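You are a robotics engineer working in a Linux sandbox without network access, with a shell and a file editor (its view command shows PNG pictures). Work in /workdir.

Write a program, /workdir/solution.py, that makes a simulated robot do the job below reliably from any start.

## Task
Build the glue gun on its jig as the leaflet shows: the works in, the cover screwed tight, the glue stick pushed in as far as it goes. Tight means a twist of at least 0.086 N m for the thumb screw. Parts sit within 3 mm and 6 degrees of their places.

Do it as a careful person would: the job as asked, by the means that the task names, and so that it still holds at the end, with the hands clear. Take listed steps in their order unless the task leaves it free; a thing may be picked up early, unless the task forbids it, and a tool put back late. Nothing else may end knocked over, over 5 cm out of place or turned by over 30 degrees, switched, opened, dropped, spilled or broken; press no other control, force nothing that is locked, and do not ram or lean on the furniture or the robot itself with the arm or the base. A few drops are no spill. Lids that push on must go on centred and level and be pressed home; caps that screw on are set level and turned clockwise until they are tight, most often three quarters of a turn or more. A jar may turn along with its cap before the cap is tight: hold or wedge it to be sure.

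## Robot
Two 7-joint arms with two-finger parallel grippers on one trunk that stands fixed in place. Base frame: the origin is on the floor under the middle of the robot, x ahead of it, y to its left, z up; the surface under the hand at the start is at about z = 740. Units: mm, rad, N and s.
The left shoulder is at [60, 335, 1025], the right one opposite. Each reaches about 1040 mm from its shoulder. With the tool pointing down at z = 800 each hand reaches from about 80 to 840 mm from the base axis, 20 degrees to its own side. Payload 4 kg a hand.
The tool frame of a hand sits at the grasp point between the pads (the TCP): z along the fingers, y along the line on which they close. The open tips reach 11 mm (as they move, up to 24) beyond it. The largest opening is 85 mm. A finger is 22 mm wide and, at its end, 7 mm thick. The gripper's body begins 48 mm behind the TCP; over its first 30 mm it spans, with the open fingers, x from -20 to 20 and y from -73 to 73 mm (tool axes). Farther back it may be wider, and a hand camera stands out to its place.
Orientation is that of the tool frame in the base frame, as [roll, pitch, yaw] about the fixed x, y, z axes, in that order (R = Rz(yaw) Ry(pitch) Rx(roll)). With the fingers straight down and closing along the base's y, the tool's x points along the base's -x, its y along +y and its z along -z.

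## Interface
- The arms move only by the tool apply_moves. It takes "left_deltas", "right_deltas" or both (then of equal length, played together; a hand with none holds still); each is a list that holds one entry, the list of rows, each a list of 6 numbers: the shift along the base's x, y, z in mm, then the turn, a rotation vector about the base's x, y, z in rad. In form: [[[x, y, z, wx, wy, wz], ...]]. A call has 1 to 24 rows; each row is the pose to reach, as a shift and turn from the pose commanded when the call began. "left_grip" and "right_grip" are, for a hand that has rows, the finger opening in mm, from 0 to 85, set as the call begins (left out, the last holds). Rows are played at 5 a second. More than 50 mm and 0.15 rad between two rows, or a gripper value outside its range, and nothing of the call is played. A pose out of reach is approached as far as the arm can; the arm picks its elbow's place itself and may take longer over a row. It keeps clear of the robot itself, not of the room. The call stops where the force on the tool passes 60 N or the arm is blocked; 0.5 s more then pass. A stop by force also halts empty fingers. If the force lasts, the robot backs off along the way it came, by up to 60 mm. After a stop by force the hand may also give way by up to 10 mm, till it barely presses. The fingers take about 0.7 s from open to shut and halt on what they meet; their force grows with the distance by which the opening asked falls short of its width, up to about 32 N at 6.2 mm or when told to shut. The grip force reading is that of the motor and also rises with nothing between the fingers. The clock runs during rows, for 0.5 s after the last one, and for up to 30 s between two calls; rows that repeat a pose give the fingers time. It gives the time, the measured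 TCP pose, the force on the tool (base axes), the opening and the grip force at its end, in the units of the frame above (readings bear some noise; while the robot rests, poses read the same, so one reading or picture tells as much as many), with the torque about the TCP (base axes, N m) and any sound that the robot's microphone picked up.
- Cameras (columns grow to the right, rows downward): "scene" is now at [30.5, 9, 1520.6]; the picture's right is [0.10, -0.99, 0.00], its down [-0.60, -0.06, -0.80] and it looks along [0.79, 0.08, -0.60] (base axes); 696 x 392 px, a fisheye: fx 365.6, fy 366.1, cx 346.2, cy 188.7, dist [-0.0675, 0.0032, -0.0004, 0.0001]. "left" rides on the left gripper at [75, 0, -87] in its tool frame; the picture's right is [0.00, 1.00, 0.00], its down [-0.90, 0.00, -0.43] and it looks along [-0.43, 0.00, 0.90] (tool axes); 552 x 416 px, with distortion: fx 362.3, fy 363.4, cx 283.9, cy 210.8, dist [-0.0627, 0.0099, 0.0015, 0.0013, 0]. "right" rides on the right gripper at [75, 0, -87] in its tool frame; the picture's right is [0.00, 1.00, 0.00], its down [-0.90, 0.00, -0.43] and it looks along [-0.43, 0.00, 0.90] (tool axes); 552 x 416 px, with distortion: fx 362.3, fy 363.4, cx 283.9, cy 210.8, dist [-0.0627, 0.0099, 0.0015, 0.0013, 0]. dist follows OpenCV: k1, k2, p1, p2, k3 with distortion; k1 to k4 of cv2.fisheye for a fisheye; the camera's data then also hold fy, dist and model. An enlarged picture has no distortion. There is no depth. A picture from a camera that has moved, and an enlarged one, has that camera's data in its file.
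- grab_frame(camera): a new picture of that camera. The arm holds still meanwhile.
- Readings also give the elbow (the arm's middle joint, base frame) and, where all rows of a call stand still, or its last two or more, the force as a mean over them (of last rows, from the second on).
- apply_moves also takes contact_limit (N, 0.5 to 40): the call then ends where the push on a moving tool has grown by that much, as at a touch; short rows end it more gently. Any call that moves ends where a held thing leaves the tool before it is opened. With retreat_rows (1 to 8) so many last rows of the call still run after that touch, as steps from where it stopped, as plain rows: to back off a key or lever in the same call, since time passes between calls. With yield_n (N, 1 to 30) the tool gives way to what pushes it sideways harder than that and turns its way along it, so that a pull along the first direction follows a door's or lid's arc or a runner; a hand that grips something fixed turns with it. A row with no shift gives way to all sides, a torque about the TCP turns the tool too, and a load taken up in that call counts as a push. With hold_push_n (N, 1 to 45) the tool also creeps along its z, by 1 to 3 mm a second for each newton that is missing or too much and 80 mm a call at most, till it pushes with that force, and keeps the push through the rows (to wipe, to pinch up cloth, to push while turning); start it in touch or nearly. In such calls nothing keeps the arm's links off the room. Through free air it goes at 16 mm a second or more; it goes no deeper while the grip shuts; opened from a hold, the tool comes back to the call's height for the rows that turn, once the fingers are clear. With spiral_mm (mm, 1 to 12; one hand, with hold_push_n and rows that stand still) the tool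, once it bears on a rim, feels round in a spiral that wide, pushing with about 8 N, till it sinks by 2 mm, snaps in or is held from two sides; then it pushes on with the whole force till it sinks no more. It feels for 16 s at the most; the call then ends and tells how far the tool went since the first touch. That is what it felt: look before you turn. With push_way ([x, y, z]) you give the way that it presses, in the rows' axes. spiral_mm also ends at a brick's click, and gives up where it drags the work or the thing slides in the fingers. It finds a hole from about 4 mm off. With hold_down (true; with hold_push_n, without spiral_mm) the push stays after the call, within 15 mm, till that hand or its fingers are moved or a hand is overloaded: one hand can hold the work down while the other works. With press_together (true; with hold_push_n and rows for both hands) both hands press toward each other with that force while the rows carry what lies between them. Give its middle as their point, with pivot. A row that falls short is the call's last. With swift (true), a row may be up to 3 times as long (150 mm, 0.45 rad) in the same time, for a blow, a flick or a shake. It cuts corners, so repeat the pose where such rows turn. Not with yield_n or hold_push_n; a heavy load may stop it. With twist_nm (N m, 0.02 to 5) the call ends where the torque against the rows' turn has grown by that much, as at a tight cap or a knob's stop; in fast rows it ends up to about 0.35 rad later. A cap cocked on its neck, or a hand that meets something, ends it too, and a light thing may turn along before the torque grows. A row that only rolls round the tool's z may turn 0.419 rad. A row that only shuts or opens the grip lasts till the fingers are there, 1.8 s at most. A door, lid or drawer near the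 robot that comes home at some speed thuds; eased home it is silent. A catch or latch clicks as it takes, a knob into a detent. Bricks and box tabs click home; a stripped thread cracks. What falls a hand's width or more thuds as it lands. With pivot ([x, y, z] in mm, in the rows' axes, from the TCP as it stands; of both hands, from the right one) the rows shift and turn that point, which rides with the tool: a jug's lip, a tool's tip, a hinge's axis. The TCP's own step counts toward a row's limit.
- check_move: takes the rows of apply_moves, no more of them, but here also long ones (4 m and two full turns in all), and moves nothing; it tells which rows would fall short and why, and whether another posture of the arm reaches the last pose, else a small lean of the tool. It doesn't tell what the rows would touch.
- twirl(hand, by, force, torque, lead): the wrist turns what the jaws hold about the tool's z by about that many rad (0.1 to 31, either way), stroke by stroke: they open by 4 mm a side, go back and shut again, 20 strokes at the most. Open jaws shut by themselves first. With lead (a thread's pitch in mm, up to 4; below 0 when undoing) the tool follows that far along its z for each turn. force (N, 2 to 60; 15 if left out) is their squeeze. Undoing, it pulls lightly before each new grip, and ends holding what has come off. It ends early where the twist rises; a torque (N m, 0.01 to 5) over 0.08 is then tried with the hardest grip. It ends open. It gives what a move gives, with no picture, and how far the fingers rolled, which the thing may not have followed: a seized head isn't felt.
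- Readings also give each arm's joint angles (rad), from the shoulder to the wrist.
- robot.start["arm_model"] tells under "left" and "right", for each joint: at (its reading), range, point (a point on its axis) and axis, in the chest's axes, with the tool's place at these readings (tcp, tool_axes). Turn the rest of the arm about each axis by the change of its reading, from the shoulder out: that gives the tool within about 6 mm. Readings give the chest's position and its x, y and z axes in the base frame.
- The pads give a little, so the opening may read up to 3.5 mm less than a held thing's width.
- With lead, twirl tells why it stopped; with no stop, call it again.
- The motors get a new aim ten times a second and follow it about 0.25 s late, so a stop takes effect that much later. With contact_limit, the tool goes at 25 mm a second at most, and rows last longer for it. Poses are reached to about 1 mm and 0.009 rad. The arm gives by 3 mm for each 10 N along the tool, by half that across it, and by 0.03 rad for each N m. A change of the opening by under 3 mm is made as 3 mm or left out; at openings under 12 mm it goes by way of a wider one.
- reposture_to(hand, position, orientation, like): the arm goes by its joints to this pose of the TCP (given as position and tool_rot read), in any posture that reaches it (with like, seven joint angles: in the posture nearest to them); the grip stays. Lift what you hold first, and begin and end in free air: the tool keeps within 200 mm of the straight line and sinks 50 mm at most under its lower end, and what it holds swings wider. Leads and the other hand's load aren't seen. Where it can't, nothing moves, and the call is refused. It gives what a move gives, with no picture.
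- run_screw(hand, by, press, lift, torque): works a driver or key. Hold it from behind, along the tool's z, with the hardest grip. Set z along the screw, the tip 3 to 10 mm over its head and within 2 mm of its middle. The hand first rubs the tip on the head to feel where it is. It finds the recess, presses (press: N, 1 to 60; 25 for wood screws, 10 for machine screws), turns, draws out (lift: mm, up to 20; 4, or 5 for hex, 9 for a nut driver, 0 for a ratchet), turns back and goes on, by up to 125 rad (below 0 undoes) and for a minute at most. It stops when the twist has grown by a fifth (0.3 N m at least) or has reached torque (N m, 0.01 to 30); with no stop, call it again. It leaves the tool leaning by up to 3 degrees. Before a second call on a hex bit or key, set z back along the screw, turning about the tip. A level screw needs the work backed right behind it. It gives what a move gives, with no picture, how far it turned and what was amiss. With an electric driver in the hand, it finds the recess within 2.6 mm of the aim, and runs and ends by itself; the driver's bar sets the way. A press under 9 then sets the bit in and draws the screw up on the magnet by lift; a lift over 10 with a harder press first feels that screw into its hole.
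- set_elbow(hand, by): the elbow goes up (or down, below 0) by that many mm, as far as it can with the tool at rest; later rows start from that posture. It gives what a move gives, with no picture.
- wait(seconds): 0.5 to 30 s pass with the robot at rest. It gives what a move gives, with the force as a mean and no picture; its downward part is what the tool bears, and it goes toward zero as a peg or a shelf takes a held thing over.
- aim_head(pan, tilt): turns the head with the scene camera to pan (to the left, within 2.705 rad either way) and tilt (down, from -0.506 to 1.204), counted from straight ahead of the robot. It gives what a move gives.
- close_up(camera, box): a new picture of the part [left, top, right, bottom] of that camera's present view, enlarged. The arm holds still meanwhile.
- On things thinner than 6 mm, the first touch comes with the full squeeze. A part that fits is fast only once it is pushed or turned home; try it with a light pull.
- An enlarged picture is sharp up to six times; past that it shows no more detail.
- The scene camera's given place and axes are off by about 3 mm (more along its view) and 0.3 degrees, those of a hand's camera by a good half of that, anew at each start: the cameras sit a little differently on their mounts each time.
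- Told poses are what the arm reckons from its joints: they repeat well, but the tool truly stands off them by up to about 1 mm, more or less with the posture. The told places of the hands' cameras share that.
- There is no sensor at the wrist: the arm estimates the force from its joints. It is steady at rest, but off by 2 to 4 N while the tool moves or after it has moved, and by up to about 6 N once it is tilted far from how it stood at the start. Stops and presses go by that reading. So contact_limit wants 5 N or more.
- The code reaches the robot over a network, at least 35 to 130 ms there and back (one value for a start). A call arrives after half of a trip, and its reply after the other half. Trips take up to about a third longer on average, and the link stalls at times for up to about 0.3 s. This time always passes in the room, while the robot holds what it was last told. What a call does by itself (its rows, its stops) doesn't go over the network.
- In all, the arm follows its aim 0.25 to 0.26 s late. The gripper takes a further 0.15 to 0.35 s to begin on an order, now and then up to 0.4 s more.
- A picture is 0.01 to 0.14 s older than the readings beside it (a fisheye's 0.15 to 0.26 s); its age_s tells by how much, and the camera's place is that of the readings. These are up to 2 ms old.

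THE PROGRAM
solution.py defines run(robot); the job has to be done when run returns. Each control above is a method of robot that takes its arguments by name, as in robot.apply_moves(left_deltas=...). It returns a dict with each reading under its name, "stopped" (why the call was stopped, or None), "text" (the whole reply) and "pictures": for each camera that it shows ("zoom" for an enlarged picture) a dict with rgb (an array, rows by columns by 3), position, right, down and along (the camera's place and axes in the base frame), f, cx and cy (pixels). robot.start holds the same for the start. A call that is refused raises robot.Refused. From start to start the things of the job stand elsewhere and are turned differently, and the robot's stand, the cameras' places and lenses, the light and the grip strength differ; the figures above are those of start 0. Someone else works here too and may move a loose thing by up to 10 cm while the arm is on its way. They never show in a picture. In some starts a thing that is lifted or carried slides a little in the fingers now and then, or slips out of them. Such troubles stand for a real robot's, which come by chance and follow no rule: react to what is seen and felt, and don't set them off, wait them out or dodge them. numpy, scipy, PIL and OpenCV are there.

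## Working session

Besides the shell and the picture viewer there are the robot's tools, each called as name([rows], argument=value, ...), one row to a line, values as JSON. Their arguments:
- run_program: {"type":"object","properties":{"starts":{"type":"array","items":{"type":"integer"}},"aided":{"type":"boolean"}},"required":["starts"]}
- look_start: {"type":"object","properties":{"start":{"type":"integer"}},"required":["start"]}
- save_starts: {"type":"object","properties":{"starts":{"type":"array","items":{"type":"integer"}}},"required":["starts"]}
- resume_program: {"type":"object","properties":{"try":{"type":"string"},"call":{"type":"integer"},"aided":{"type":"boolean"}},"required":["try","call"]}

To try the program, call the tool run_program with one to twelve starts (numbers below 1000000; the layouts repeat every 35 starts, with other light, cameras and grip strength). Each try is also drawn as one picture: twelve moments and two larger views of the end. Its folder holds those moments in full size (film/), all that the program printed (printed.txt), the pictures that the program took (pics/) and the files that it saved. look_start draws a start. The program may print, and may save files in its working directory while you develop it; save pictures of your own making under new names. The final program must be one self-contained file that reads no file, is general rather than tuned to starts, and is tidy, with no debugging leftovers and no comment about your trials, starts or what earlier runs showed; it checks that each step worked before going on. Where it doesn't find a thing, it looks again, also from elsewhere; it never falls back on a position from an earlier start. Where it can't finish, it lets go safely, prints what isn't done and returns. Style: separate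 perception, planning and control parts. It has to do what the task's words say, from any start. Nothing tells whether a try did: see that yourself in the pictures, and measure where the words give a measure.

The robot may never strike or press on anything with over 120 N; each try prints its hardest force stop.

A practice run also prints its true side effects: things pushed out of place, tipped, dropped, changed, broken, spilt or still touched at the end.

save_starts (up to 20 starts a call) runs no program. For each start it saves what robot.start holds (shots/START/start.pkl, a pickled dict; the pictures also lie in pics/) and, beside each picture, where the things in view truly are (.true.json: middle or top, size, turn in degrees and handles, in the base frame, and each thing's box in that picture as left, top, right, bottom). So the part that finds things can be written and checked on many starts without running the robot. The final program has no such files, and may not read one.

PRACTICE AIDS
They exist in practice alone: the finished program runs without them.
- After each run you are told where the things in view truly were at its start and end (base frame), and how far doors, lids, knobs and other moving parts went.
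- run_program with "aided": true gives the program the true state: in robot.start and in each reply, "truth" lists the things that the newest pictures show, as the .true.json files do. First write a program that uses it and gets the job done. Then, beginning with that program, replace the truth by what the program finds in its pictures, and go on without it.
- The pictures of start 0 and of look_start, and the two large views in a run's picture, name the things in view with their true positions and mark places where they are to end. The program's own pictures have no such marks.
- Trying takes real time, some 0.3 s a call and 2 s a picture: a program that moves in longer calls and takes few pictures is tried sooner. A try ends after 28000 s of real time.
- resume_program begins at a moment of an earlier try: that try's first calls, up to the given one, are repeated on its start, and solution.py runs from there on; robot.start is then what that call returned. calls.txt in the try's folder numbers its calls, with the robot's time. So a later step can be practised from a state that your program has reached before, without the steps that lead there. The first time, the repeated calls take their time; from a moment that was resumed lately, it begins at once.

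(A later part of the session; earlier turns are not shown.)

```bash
    h = f(s, T, b); log("  lower", h, "xy", d6(s.arm.pose, s.hand_for(T))[[0, 1, 3, 4, 5]], "F", s.arm.force); return h
@hook(Handler, "lay_down")
def _(f, s): log(" LAY DOWN", s.arm.width); return f(s)
TRACE = [False]
@hook(Arm, "follow")
def _(f, s, poses, *a, **k):
    r = f(s, poses, *a, **k)
    if TRACE[0] and not k.get("free"): log("    at", apply(inverse(JOB[0].gun), s.pose[:3, 3]), "F", s.force, "stop" if r else "")
    return r
for _n in ("push", "feed", "swing"):
    @hook(Handler, _n)
    def _(f, s, *a, _n=_n): log(" " + _n); TRACE[0] = True; f(s, *a); TRACE[0] = False
@hook(Job, "error")
def _(f, s, p, place):
    e = f(s, p, place); key = (CLOCK[1], p.name)
    if np.linalg.norm(e[0]) < (160 if p.name == "stick" else 25) and key != getattr(s, "key", None): s.key = key; log("  error", p.name, e, getattr(p, "heights", ""))
    return e
@hook(Arm, "travel")
def _(f, s, goal, *a):
    r = f(s, goal, *a)
    if not r: log("  TRAVEL SHORT", s.side, d6(s.pose, goal), "goal", goal[:3, 3], np.array(posture(s.side, goal)), "roll", s.roll)
    return r
@hook(Arm, "calibrate")
def _(f, s): r = f(s); log("calibrate", s.side, r, d6(s.correction, np.eye(4)), s.gain); return r
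def slim(c): return {k: (dict(v, rgb=None) if k == "lens" else v) for k, v in c.__dict__.items() if k != "robot"}
@hook(Job, "steps")
def _(f, s):
    steps = list(f(s)); names = [n for n, _ in steps]
    for name, step in steps[names.index(RESUME["name"]) + 1 if RESUME else 0:names.index(LAST) + 1 if LAST else None]:
        def g(name=name, step=step):
            log("==", name); step(); b = s.bench
            pickle.dump(dict(name=name, clock=list(CLOCK), world=snap(s.world), arms={k: slim(a) for k, a in b.arms.items()}, head=slim(b.head), side=b.arm.side), open("state%d.pkl" % CLOCK[1], "wb"))
        yield name, g
def revive(cls, d, robot): o = cls.__new__(cls); o.__dict__.update(d); o.robot = robot; return o
def make_job(robot):
    if not RESUME: return Job(robot)
    job = Job.__new__(Job); b = job.bench = Bench.__new__(Bench); b.robot, b.world = robot, World(); CLOCK[:] = RESUME["clock"]
    b.arms = {k: revive(Arm, d, robot) for k, d in RESUME["arms"].items()}; b.arm, b.head = b.arms[RESUME["side"]], revive(Head, RESUME["head"], robot)
    for n, v in RESUME["world"][0].items(): t = b.world[n]; t.pose, t.sure, t.placed, t.misses = v
    b.world.clutter = [(Shape([Solid(*np.split(c, 2), 0.0, "table")], (), 1000), np.eye(4)) for c in RESUME["world"][1]]
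    job.world, job.hands = b.world, Handler(b); return job
def run(robot):
    job = make_job(Spy(robot)); JOB.append(job)
    try: G.get("experiment", Job.run)(job)
    except Exception: print(traceback.format_exc()[-700:]); log(traceback.format_exc())
    log("== end"); print("t %d calls %d real %d cpu %d MB %d" % (*CLOCK, time.time() - T0, time.process_time(), resource.getrusage(0).ru_maxrss / 1024))
E
cat > dev/resume.sh <<'E'
#!/bin/bash
# usage: resume.sh run call [extra files]
cd /workdir; python -c "
import sys,zlib,base64
print('RESUME = pickle.loads(zlib.decompress(base64.b64decode(%r)))' % base64.b64encode(zlib.compress(open('runs/$1/state$2.pkl','rb').read())))" > tmp/resume.py
shift; shift; dev/build.sh dev/dbg.py tmp/resume.py "$@"
E
chmod +x dev/resume.sh
cat >> dev/lib.py <<'E'
def records(run):
    f=open('/workdir/runs/%s/rec.pkl'%run,'rb')
    while True:
        try: yield pickle.load(f)
        except (EOFError,pickle.UnpicklingError): return
def world_of(snap):
    w=World()
    for n,v in snap[0].items(): t=w[n]; t.pose,t.sure,t.placed,t.misses=v
    w.clutter=[(Shape([Solid(*np.split(c,2),0.0,"table")],(),1000),np.eye(4)) for c in snap[1]]; return w
def views_in(r):
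    out=[]
    for d in r['views']:
        P=d['pose']; v=View(dict(right=P[:3,0],down=P[:3,1],along=P[:3,2],position=P[:3,3],f=d['focal'],cx=d['middle'][0],cy=d['middle'][1],rgb=cv2.imdecode(d['jpg'],1)),np.eye(4),d['gain'])
        v.hand=d['hand']
        if v.hand: v.blockers=[(finger_shape(round(v.hand[1])),v.hand[0],.5)]
        out.append(v)
    return out
E
dev/build.sh dev/dbg.py; sed -n 1,60p dev/q4.py | cut -c1-220
```

```text
2342 solution.py
exec(open('/workdir/dev/lib.py').read())
from multiprocessing import Pool
cv2.setNumThreads(1)
WS=pickle.load(open('/workdir/data/worlds.pkl','rb'))
def one(s):
    V,T=load(s); W=World(); msg=[]; Q=[]; ims=[]
    for n,P in WS[s].items():
        if n=='clutter': W.clutter=P
        else: W[n].pose=P
    near=[v for v in V if v.tag in KINDS and v.tag not in FIXTURES]
    for a,b in zip(near[::2],near[1::2]):
        if a.centre is None: continue
        x=min([x for x in W.known() if x.kind.name==a.tag],key=lambda x:np.linalg.norm(x.centre-a.centre)); t=time.time()
        if np.linalg.norm(x.centre-a.centre)>60: continue
        P=measure_part(W,x,[a,b]); ok=P is not None; F=lying_flat(x.kind,P) if ok else None; x.pose=F if F is not None else moved(P,(0,0,.7)) if ok else x.pose; x.quality=(*x.quality[:2],0,x.quality[2],F is not None); t1
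        mv={y.name:gap(y.pose,before[y.name])[0].round(1) for y in W.known() if gap(y.pose,before[y.name])[0]>3.5}
        if not ok or x.quality[0]<.5 or x.quality[1]<.45 or np.abs(d).max()>2 or mv:
            msg.append('%d %s ok %d share %.2f col %.2f sum %.0f lean %d flat %d'%(s,x.name,ok,*x.quality)+' d %s %.1fs %s'%(d.round(1),t1-t,mv or '')); im=drawv(a,[(y.shape,y.pose) for y in W.near(a.centre,80)]); ims.ap
    return s,msg,Q,ims,dict({x.name:x.pose for x in W.known()},clutter=W.clutter)
with Pool(2) as p: R=p.map(one,[int(a) for a in sys.argv[1:]] or list(datafiles()),1)
for r in R: print(*r[1],sep='\n') if r[1] else 0
for n in KINDS:
    q=np.array([x[1:] for r in R for x in r[2] if x[0]==n],float)
    if len(q): print(n,'share',np.percentile(q[:,0],(0,50)),'colour',np.percentile(q[:,1],(0,50)),'lean %.2f flat %.2f t %.1f %.1f'%tuple(q[:,3:].mean(0)))
pickle.dump({r[0]:r[4] for r in R},open('/workdir/data/worlds2.pkl','wb'))
ims=sum([r[3] for r in R],[])[:20]; vz.save('/workdir/tmp/a.png',vz.sheet([i for i,_ in ims],5,.65,[l for _,l in ims]))
```

```bash
cd /workdir && wc -l src/*.py dev/*.py
```

```text
    17 src/00_head.py
   251 src/10_geometry.py
   270 src/20_models.py
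   138 src/30_vision.py
   192 src/35_match.py
   321 src/40_survey.py
   337 src/50_planning.py
   134 src/60_control.py
   552 src/70_job.py
    59 dev/base0.py
   130 dev/dbg.py
    35 dev/fit_fing.py
    39 dev/fit_h1.py
    44 dev/fit_housing.py
    52 dev/fit_parts.py
    49 dev/fit_right.py
    94 dev/fitlib.py
    46 dev/lib.py
    20 dev/p1.py
    16 dev/p2.py
    35 dev/p3.py
    11 dev/q1.py
    16 dev/q2.py
    28 dev/q3.py
    26 dev/q4.py
    12 dev/q5.py
    28 dev/q6.py
    30 dev/q7.py
    19 dev/r1.py
     6 dev/r2.py
    10 dev/sh.py
     7 dev/show.py
     8 dev/t.py
    19 dev/truths.py
    43 dev/vz.py
    22 dev/x1.py
    24 dev/x10.py
    31 dev/x2.py
    20 dev/x2h.py
    27 dev/x3.py
     9 dev/x4.py
    22 dev/x5.py
    19 dev/x6.py
    10 dev/x7.py
    15 dev/x8.py
    18 dev/x9.py
    14 dev/x_common.py
    42 dev/y1.py
    18 dev/z1.py
  3385 total
```

```bash
cd /workdir && cat src/00_head.py src/10_geometry.py src/20_models.py
```

```text
"""Builds the cordless glue gun on its jig, step by step as the leaflet shows.

The file has these parts: geometry, the models of the things, perception, planning, control
and the job. Things are found and measured by fitting the edges of their models to pictures.
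"""

import itertools
from collections import namedtuple
from functools import cached_property, lru_cache, partial

import cv2
import numpy as np
from numpy.lib.stride_tricks import sliding_window_view
from scipy.ndimage import gaussian_filter, gaussian_filter1d, maximum_filter
from scipy.spatial import ConvexHull
from scipy.spatial.transform import Rotation

# ======================================================================================
# Geometry: poses are 4x4 matrices, lengths are in mm
# ======================================================================================

X, Y, Z = np.eye(3)


def unit(v):
    v = np.asarray(v, float)
    return v / (np.linalg.norm(v, axis=-1, keepdims=True) + 1e-12)


def rot(vector):
    return cv2.Rodrigues(np.asarray(vector, float))[0]


def rot_vector(R):
    return Rotation.from_matrix(R).as_rotvec()


def pose(R=None, p=(0, 0, 0)):
    T = np.eye(4)
    if R is not None:
        T[:3, :3] = R
    T[:3, 3] = p
    return T


def shift(x=0.0, y=0.0, z=0.0):
    return pose(None, (x, y, z))


def turn(axis, degrees):
    return pose(rot(np.asarray(axis, float) * np.radians(degrees)))


def inverse(T):
    return pose(T[:3, :3].T, -T[:3, :3].T @ T[:3, 3])


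def apply(T, points):
    return np.asarray(points, float) @ T[:3, :3].T + T[:3, 3]


def apply_all(poses, points):
    return points @ poses[:, :3, :3].transpose(0, 2, 1) + poses[:, None, :3, 3]


def moved(T, vector):
    """T shifted along the axes of its parent frame."""
    return shift(*vector) @ T


def nudged(T, step):
    """T shifted by step[:3] and turned by step[3:] about its own origin, in parent axes."""
    return pose(rot(step[3:]) @ T[:3, :3], T[:3, 3] + step[:3])


def difference(A, B):
    """The step that nudges B to A."""
    return np.r_[A[:3, 3] - B[:3, 3], rot_vector(A[:3, :3] @ B[:3, :3].T)]


def gap(A, B):
    """Distance (mm) and angle (degrees) between two poses."""
    d = difference(A, B)
    return np.linalg.norm(d[:3]), np.degrees(np.linalg.norm(d[3:]))


def tipped(start, end):
    """The smallest turn that takes one direction to another."""
    axis = np.cross(start, end)
    angle = np.arctan2(np.linalg.norm(axis), np.dot(start, end))
    return pose(rot(angle * (unit(axis) if np.linalg.norm(axis) > 1e-9 else across(start))))


def across(axis):
    return unit(np.cross(axis, X if abs(axis[0]) < 0.9 else Y))


def levelled(T):
    return nudged(T, np.r_[0, 0, 0, rot_vector(tipped(T[:3, 2], Z)[:3, :3])])


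def wrapped(degrees, middle=0.0):
    return middle + (degrees - middle + 180) % 360 - 180


class Solid:
    """A convex body spanned by two rings of corners and grown by a rounding radius."""

    def __init__(self, low, high, radius, colour):
        n = len(low)
        i, j = np.arange(n), (np.arange(n) + 1) % n
        self.corners = np.vstack([low, high])
        self.radius, self.colour = radius, colour
        self.centre = self.corners.mean(0)
        self.reach = np.linalg.norm(self.corners - self.centre, axis=1).max() + radius
        cap = np.cross(low - low.mean(0), low[j] - low.mean(0)).sum(0)
        normals = unit(np.vstack([np.cross(low[j] - low, high - low), cap, cap]))
        anchors = np.vstack([low, low[0], high[0]])
        self.normals = normals * np.sign(((anchors - self.centre) * normals).sum(1))[:, None]
        self.offsets = (anchors * self.normals).sum(1) + radius
        self.edges = np.vstack([np.c_[i, j], np.c_[i + n, j + n], np.c_[j, j + n]])
        self.faces = np.vstack([np.c_[i, i * 0 + n], np.c_[i, i * 0 + n + 1], np.c_[i, j]])

    def distance(self, points):
        """Signed distance, underestimated off edges and corners."""
        return (points @ self.normals.T - self.offsets).max(-1)

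    def hides(self, points, eye, margin):
        """Whether the body, grown by margin, lies between each point and the eye."""
        above = points @ self.normals.T - self.offsets - margin
        rate = (eye - points) @ self.normals.T
        at = -above / np.where(np.abs(rate) < 1e-9, 1e-9, rate)
        enter = np.where(rate <= -1e-9, at, 0).max(1)
        return enter < np.where(rate > -1e-9, at, 1).min(1)


def prism(outline, z0, z1, colour, radius=0.0, frame=np.eye(4)):
    """A convex outline (counter-clockwise) drawn out from z0 to z1."""
    outline = np.asarray(outline, float)
    along = unit(np.roll(outline, -1, 0) - outline)
    inward = np.c_[-along[:, 1], along[:, 0]]
    before = np.roll(inward, 1, 0)
    core = outline + radius * (inward + before) / (1 + (inward * before).sum(1))[:, None]
    rings = [apply(frame, np.c_[core, np.full(len(core), z)]) for z in (z0 + radius, z1 - radius)]
    return Solid(*rings, radius, colour)


def box(xs, ys, zs, colour, radius=0.0, frame=np.eye(4)):
    outline = [(xs[0], ys[0]), (xs[1], ys[0]), (xs[1], ys[1]), (xs[0], ys[1])]
    return prism(outline, *zs, colour, radius, frame)


def circle(centre, axis, diameter, sides=24):
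    axis = unit(axis)
    u = across(axis)
    angle = np.arange(sides)[:, None] * 2 * np.pi / sides
    ring = np.cos(angle) * u + np.sin(angle) * np.cross(axis, u)
    return np.asarray(centre, float) + ring * diameter / (1 + np.cos(np.pi / sides))


def rod(start, end, diameter, colour, radius=0.0, end_diameter=None, sides=24):
    """A cylinder or a cone."""
    start, end = np.asarray(start, float), np.asarray(end, float)
    axis = unit(end - start)
    low = circle(start + axis * radius, axis, diameter - 2 * radius, sides)
    high = circle(end - axis * radius, axis, (end_diameter or diameter) - 2 * radius, sides)
    return Solid(low, high, radius, colour)


class Mark:
    """A closed line on a face: the rim of a hole or the border of a label."""

    def __init__(self, outline, normal):
        self.outline, self.normal = np.asarray(outline, float), unit(normal)


def hole(centre, normal, diameter):
    return Mark(circle(centre, normal, diameter), normal)


class Shape:
    """Solids and marks, with the points on their edges that a picture can show."""

    def __init__(self, solids, marks=(), spacing=1.5):
        self.solids, self.marks = list(solids), list(marks)
        rows = []
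        for k, s in enumerate(self.solids):
            count = len(s.edges)
            rows.append(np.c_[s.corners[s.edges[:, 0]], s.corners[s.edges[:, 1]],
                              s.normals[s.faces[:, 0]], s.normals[s.faces[:, 1]],
                              np.full(count, s.radius), np.full(count, k)])
        for m in self.marks:
            count = len(m.outline)
            rows.append(np.c_[m.outline, np.roll(m.outline, -1, 0), np.tile(m.normal, (count, 2)),
                              np.zeros(count), np.full(count, -1)])
        rows = np.vstack(rows)
        self.start, self.span = rows[:, :3], rows[:, 3:6] - rows[:, :3]
        self.left, self.right = rows[:, 6:9], rows[:, 9:12]
        self.radius, self.owner = rows[:, 12], rows[:, 13].astype(int)
        self.sharp = ((self.left * self.right).sum(1) < 0.85) | (self.owner < 0)
        counts = np.maximum(1, np.round(np.linalg.norm(self.span, axis=1) / spacing)).astype(int)
        self.lengths = np.linalg.norm(self.span, axis=1) / counts
        self.edge = np.repeat(np.arange(len(rows)), counts)
        self.fraction = np.concatenate([(np.arange(c) + 0.5) / c for c in counts])
        self.corners = np.vstack([s.corners for s in self.solids])
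        self.radii = np.concatenate([np.full(len(s.corners), s.radius) for s in self.solids])
        self._drop_seams()
        self.centre = (self.points.min(0) + self.points.max(0)) / 2
        self.reach = np.linalg.norm(self.points - self.centre, axis=1).max()

    def _drop_seams(self):
        """Leave out the edges that lie in or on another solid of the same colour."""
        edge = self.edge
        points = (self.start[edge] + self.span[edge] * self.fraction[:, None]
                  + unit(self.left[edge] + self.right[edge]) * self.radius[edge, None])
        colours = np.array([s.colour for s in self.solids] + [""])[self.owner[edge]]
        buried = np.zeros(len(edge), bool)
        for k, s in enumerate(self.solids):
            buried |= (self.owner[edge] != k) & (colours == s.colour) & (s.distance(points) < 0.05)
        self.edge, self.fraction = edge[~buried], self.fraction[~buried]
        self.points = points[~buried]

    @cached_property
    def areas(self):
        """The mean area that each of the colours takes up in a picture."""
        return {colour: ConvexHull(np.vstack([s.corners for s in self.solids if s.colour == colour])).area / 4
                for colour in {s.colour for s in self.solids}}

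    def bottom(self, T):
        return (apply(T, self.corners)[:, 2] - self.radii).min()

    def base(self, T):
        """The lowest height of the main body, which comes first among the solids."""
        return apply(T, self.solids[0].corners)[:, 2].min() - self.solids[0].radius

    def hides(self, points, eye, margin=0.0, owner=None):
        hidden = np.zeros(len(points), bool)
        rays = unit(points - eye)
        for k, s in enumerate(self.solids):
            offset = s.centre - eye
            near = offset @ offset - (rays @ offset) ** 2 < (s.reach + max(margin, 0)) ** 2
            near &= ~hidden if owner is None else ~hidden & (owner != k)
            if near.any():
                hidden[near] = s.hides(points[near], eye, margin)
        return hidden

    def edge_points(self, eye, edge, fraction):
        """Points on the rounded edges as seen from the eye, their outward sides and kinds."""
        core = self.start[edge] + self.span[edge] * fraction[:, None]
        left, right, ray = self.left[edge], self.right[edge], unit(eye - core)
        facing_left, facing_right = (left * ray).sum(1), (right * ray).sum(1)
        outline = (facing_left > 0) != (facing_right > 0)
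        crease = (np.minimum(facing_left, facing_right) > 0.12) & self.sharp[edge]
        middle, side = unit(left + right), unit(np.cross(self.span[edge], ray))
        side *= np.where((side * middle).sum(1) < 0, -1, 1)[:, None]
        points = core + self.radius[edge, None] * np.where(outline[:, None], side, middle)
        return points, side, outline, crease

    def contour(self, eye, keep=None):
        """Indices, points, outward sides and outline flags of the edge points in sight."""
        points, side, outline, crease = self.edge_points(eye, self.edge, self.fraction)
        index = np.flatnonzero((outline | crease) & (True if keep is None else keep(points)))
        owner = self.owner[self.edge[index]]
        lifted = points[index] + 0.15 * unit(eye - points[index])
        index = index[~self.hides(lifted, eye, 0.02, owner)]
        return index, points[index], side[index], outline[index]


# ======================================================================================
# Models. The gun's frame: x to the rear, y away from the handle, z up from the jig
# ======================================================================================

TABLE, JIG_TOP, BOARD_TOP, RACK_TOP = 740.0, 752.0, 748.0, 16.0
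FLOOR, WALL_TOP, BOSS_TOP, COVER_TOP, BORE = 4.9, 14.8, 25.5, 29.6, 14.9
OUTLINE = np.array([(-84, -14), (-58, -22), (-36, -22), (-20, -42), (22, -42), (42, -150),
                    (48, -156), (80, -150), (83, -143), (64, -36), (72, -20), (72, 14), (64, 22),
                    (-58, 22), (-84, 14)], float)
PIECES = ([0, 1, 2, 13, 14], [13, 2, 9, 10, 11, 12], [2, 3, 4, 9], [4, 5, 6, 7, 8, 9])
BOSSES = ((-26, -21.5), (28, 13.5), (62.4, -141.6))
PIN = (-4, -31)
PEGS = ((-48.5, -27), (77, -13), (24, -85), (79, -91), (64.5, -158), (-47, 27), (41, 27))
JIG_MIDDLE, LEAFLET_LEAN = (-8, -62, 0), 29.0
HEAD, PITCH, THREAD = 9.0, 0.7, 4.7
STICK_HOME = -42.0
RACK_HOLES = ((-75, -95), (-30, -95), (15, -95))
# x, y, turn, length, width, height of the side ribs, height of the end ribs
POCKETS = {"heater": (-60, 0, 0, 37, 21.2, 11.3, 7.1),
           "sleeve": (-27.5, 0, 0, 19, 19, 10.3, 10.3),
           "carriage": (4, 0, 0, 17, 23, 10.3, 10.3),
           "guide": (54, 0, 0, 23, 19, 10.3, 10.3),
           "pilot light": (23.5, -21, 0, 12, 12, 10.3, 10.3),
           "switch": (47, -24, 0, 19, 13, 10.3, 10.3),
           "cell": (50, -74, 10.5, 19, 66, 13.9, 13.9),
           "charging module": (58.8, -121.6, 10.5, 21, 11, 10.3, 10.3)}


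def block(length, width, height, colour, radius):
    return box((-length / 2, length / 2), (-width / 2, width / 2), (-height / 2, height / 2),
               colour, radius)


def label(x, y, length, width, degrees=0.0):
    corners = np.array([(-1, -1, 0), (1, -1, 0), (1, 1, 0), (-1, 1, 0)]) * (length, width, 0) / 2
    return Mark(apply(shift(x, y) @ turn(Z, degrees), corners), Z)


def housing_shape():
    solids = [prism(OUTLINE[piece], 0, 4.3, "yellow") for piece in PIECES]
    walls = [(OUTLINE[i], OUTLINE[(i + 1) % 15]) for i in range(15) if i not in (3, 10, 14)]
    walls += [(OUTLINE[10], (72, -5)), ((72, 5), OUTLINE[11]),
              (OUTLINE[14], (-84, 8)), ((-84, -8), OUTLINE[0])]
    for start, end in walls:
        dx, dy = np.subtract(end, start)
        frame = shift(*start) @ turn(Z, np.degrees(np.arctan2(dy, dx)))
        solids.append(box((0, np.hypot(dx, dy)), (0, 2.3), (3, WALL_TOP), "yellow", 0.45, frame))
    for x, y, degrees, length, width, sides, ends in POCKETS.values():
        frame, a, b = shift(x, y) @ turn(Z, degrees), length / 2, width / 2
        for xs, ys, top in (((-a, a), (b, b + 2), sides), ((-a, a), (-b - 2, -b), sides),
                            ((a, a + 2), (-b - 2, b + 2), ends),
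                            ((-a - 2, -a), (-b - 2, b + 2), ends)):
            solids.append(box(xs, ys, (3, top), "yellow", 0.45, frame))
    solids += [rod((x, y, 1), (x, y, BOSS_TOP), 9.2, "yellow") for x, y in BOSSES]
    solids += [rod((*PIN, 1), (*PIN, 23.9), 5.1, "yellow"),
               rod((*PIN, 23.9), (*PIN, 24.7), 5.1, "yellow", end_diameter=3.6)]
    return Shape(solids, [hole((x, y, BOSS_TOP), Z, 4.2) for x, y in BOSSES], 2.0)


def jig_shape():
    return Shape([box((-123, 107), (-172, 48), (-12, 0), "slate")]
                 + [rod((x, y, 0), (x, y, 8), 10, "steel", sides=12) for x, y in PEGS], (), 6.0)


def cover_shape():
    marks = [hole((x, y, 0), Z, 5.3) for x, y in BOSSES]
    marks += [hole((23.5, -21, 0), Z, 8.7), label(47, -24, 10.8, 10.8), label(-10, 4, 40, 13),
              label(52.5, -87.1, 24, 66, 10.5)]
    marks += [label(-70 + 6 * i, 0, 2, 16, -15) for i in range(5)]
    return Shape([prism(OUTLINE[piece], WALL_TOP - COVER_TOP, 0, "yellow") for piece in PIECES],
                 marks, 2.0)


def left_board_shape():
    return Shape([box((-80, 80), (-110, 110), (-8, 0), "wood", 0.5),
                  rod((45, -30.5, -1), (45, -30.5, 6), 4.6, "wood", sides=8),
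                  *(box((x - 2, x + 2), (-80, -30), (-1, 8), "wood") for x in (-11.5, 11.5))],
                 (), 3.0)


def right_board_shape():
    solids = [box((-100, 100), (-125, 125), (-8, 0), "wood", 0.5),
              box((-92, 32), (-108, -82), (-1, RACK_TOP), "wood", 0.3)]
    for x in (-45, 45):
        solids.append(box((x - 5, x + 5), (100, 122), (-1, 12), "wood", 0.3))
        solids += [box((x - 5, x + 5), (y - 2.2, y + 2.2), (0, 16), "wood", 0.3)
                   for y in (105.2, 116.8)]
    return Shape(solids, [hole((x, y, RACK_TOP), Z, 5.5) for x, y in RACK_HOLES], 2.0)


def leaflet_shape():
    return Shape([box((0, 3), (-210, 210), (1.5, 301), "white", 0, turn(Y, LEAFLET_LEAN))], (), 6.0)


def bored_block_shape(length, width, colour):
    return Shape([block(length, width, 20, colour, 1.5)],
                 [hole(X * s * length / 2, X * s, 12) for s in (1, -1)], 1.0)


def heater_shape():
    return Shape([block(36, 20, 20, "steel", 3), rod(-17 * X, -32 * X, 14, "black"),
                  rod(-32 * X, -40 * X, 14, "black", end_diameter=8.8),
                  rod(-40 * X, -51 * X, 8.4, "brass", end_diameter=2.4)], (), 1.2)


def pilot_shape():
    return Shape([block(11, 11, 19, "grey", 1), rod(8 * Z, 16 * Z, 5, "green", sides=16),
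                  rod(16 * Z, 17 * Z, 5, "green", end_diameter=3, sides=16)], (), 1.0)


def switch_shape():
    return Shape([block(18, 12, 14, "black", 1),
                  box((-3.5, 3.5), (-3.5, 3.5), (5, 21), "red", 0.7)], (), 1.0)


def trigger_shape():
    lever = ([(-3, 0), (4, -26.5), (17, -20), (4, -2)],
             [(4, -26.5), (-1.5, -44), (4, -50), (13.5, -46), (17, -20)])
    return Shape([rod(-9 * Z, 9 * Z, 13, "black")] + [prism(o, -7, 7, "black", 0.8) for o in lever],
                 [hole(9 * s * Z, s * Z, 5.8) for s in (1, -1)], 1.2)


def cell_shape():
    return Shape([rod(-32.5 * Y, 32.5 * Y, 18, "blue", 0.6)],
                 [hole(32.5 * s * Y, s * Y, 12) for s in (1, -1)], 1.5)


def screw_shape():
    return Shape([rod(-4.5 * Z, 4.5 * Z, 16, "brass", 1.2),
                  rod(-18.5 * Z, -4 * Z, 3.8, "brass", 0.8, sides=16)], (), 1.0)


# Two opposite faces: frame's y runs from one to the other; patch is their half size in x and z.
Grip = namedtuple("Grip", "frame width patch")


def block_grips(length, width, height, radius):
    a, b, c = np.array([length, width, height]) / 2 - radius
    return [Grip(np.eye(4), width, (a, c)), Grip(turn(Z, 90), length, (b, c)),
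            Grip(turn(X, 90), height, (a, b))]


def turns(axis, count):
    return [turn(axis, 360 * i / count) for i in range(count)]


def combined(first, second):
    return [A @ B for A in first for B in second]


class Kind:
    """A sort of thing.

    symmetries are the turns that leave it the same; rests are the directions in its frame
    that point up when it lies on a flat top; a round thing has an axis.
    """

    def __init__(self, name, shape, symmetries=(np.eye(4),), rests=(Z,), grips=(), axis=None):
        self.name, self.shape, self.grips, self.axis = name, shape, grips, axis
        self.symmetries = np.array(symmetries)
        self.rests = [tipped(unit(up), Z) for up in rests]

    def resting(self, T, height):
        """T raised or lowered until the part stands on a top at that height."""
        return moved(T, (height - self.shape.bottom(T)) * Z)

    def nearest(self, T, goal):
        """The pose that looks like T and is turned least from the goal."""
        poses = T @ self.symmetries
        T = poses[np.argmax((poses[:, :3, :3] * goal[:3, :3]).sum((1, 2)))]
        if self.axis is None:
            return T
        return T @ pose(rot(self.axis * (rot_vector(T[:3, :3].T @ goal[:3, :3]) @ self.axis)))

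    def rolled(self, T):
        """The pose that looks like T in which a round thing has a level direction across it."""
        if self.axis is None or abs(T[2, :3] @ self.axis) > 0.98:
            return T
        return T @ tipped(np.roll(self.axis, 1), unit(np.cross(T[2, :3], self.axis)))


def block_kind(name, shape, size, radius):
    return Kind(name, shape, combined(turns(X, 2), turns(Z, 2)), (Z, X, Y),
                block_grips(*size, radius))


def make_kinds():
    return {kind.name: kind for kind in (
        Kind("jig", jig_shape()), Kind("housing", housing_shape()), Kind("leaflet", leaflet_shape()),
        Kind("left board", left_board_shape()), Kind("right board", right_board_shape()),
        block_kind("sleeve", bored_block_shape(18, 18, "red"), (18, 18, 20), 1.5),
        Kind("heater", heater_shape(), turns(X, 4), [Z], block_grips(36, 20, 20, 3)[:1]),
        block_kind("guide", bored_block_shape(22, 18, "black"), (22, 18, 20), 1.5),
        block_kind("carriage", bored_block_shape(16, 22, "white"), (16, 22, 20), 1.5),
        Kind("pilot light", pilot_shape(), turns(Z, 4), (Z, X), block_grips(11, 11, 19, 1)[:1]),
        Kind("switch", switch_shape(), turns(Z, 2), (Z, X, Y),
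             block_grips(18, 12, 14, 1)[:2]
             + [Grip(shift(z=14) @ turn(Z, a), 7, (2.8, 6.3)) for a in (0, 90)]),
        Kind("trigger", trigger_shape(), [np.eye(4)],
             ((-0.015, 0.05, 1), (-0.015, 0.05, -1), (0.993, 0.113, 0), (-0.9, -0.44, 0)),
             [Grip(turn(Z, -72), 12.4, (1.5, 9)), Grip(turn(X, 90), 18, (5, 5)),
              Grip(turn(Z, 6.5) @ shift(-0.8, -21.8), 56.6, (1.5, 7))]),
        block_kind("charging module", Shape([block(20, 10, 18, "green", 1)], (), 1.0),
                   (20, 10, 18), 1),
        Kind("cell", cell_shape(), combined(turns(Y, 24), turns(Z, 2)), (Z, Y),
             [Grip(turn(Z, 90), 18, (20, 1.5)), Grip(np.eye(4), 65, (6, 6))], Y),
        Kind("cover", cover_shape(), [np.eye(4)], [Z],
             [Grip(shift(45.5, -55, -7.4) @ turn(Z, 100.3), 42.5, (9, 7))]),
        Kind("screw", screw_shape(), turns(Z, 24), (Z, -Z, X),
             [Grip(np.eye(4), 16, (1.5, 3.4)), Grip(turn(X, 90), 9, (5.5, 5.5))], Z),
        Kind("stick", Shape([rod(-75 * X, 75 * X, 7, "white", 0.7)], (), 1.5),
             combined(turns(X, 24), turns(Z, 2)), [Z], [Grip(shift(64), 7, (10, 1))], X))}


KINDS = make_kinds()
LEVER = Kind("lever", KINDS["trigger"].shape, grips=[Grip(shift(6, -43) @ turn(Z, 77.5), 15, (3, 6))])
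FIXTURES = ("jig", "housing", "leaflet", "left board", "right board")
FLOORS = (BOARD_TOP + RACK_TOP, BOARD_TOP + 12, JIG_TOP + FLOOR, JIG_TOP, BOARD_TOP, TABLE)
WORKS = ("sleeve", "heater", "guide", "carriage", "pilot light", "switch", "trigger",
         "charging module", "cell")


def seat_of(name):
    """Where one of the works belongs, in the gun's frame."""
    x, y, degrees = POCKETS[name][:3] if name in POCKETS else (*PIN, 0)
    return KINDS[name].resting(shift(x, y) @ turn(Z, degrees), FLOOR)


def screw_at(boss, rise):
    """The pose, in the gun's frame, of a screw whose head is rise above the cover."""
    return shift(*boss, COVER_TOP + rise + HEAD / 2)


def stick_at(tip):
    """The pose, in the gun's frame, of the stick when its tip has come to that x."""
    return shift(tip + 75, 0, BORE)


def tip_depth(width):
    """How far the finger tips reach beyond the TCP at an opening."""
    return np.sqrt(57.5 ** 2 - (width / 2 - 5.6) ** 2) - 32.55


def pad_shape(width):
    """The two finger pads in the tool's frame."""
    angle = np.linspace(0, np.pi / 2, 6)
    corner = np.c_[6 + 5 * np.cos(angle), 5 * np.sin(angle) - 5]
    outline = np.vstack([[(-11, -37.5), (11, -37.5)], corner, corner[::-1] * (-1, 1)])
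    frame = shift(z=tip_depth(width)) @ turn(X, 90)
    return Shape([prism(outline, y, y + 6.58, "black", 0, frame)
                  for y in (width / 2, -width / 2 - 6.58)], (), 1.0)


def finger_boxes(width, opening):
    """Boxes (x, y and z ranges) that the fingers sweep between two openings, tips first."""
    tip = tip_depth(width)
    return [((-side, side), sorted((s * width / 2, s * (opening / 2 + out))),
             (tip - back, tip - front))
            for side, out, front, back in ((11, 6.6, 0, 37.5), (7.5, 11.3, 5.5, 40),
                                           (7.5, 12.8, 8.5, 40), (14, 22, 33, 62), (20, 32, 43, 75))
            for s in (1, -1)]


@lru_cache(maxsize=None)
def finger_shape(width):
    return Shape([box(*sides, "black") for sides in finger_boxes(width, width)], (), 1000)


BODY_BOXES = [((-20, 20), (-73, 73), (-85, -48)), ((-45, 45), (-45, 45), (-150, -62)),
              ((45, 105), (-22, 22), (-125, -72)), ((-55, 55), (-55, 55), (-360, -150))]
```

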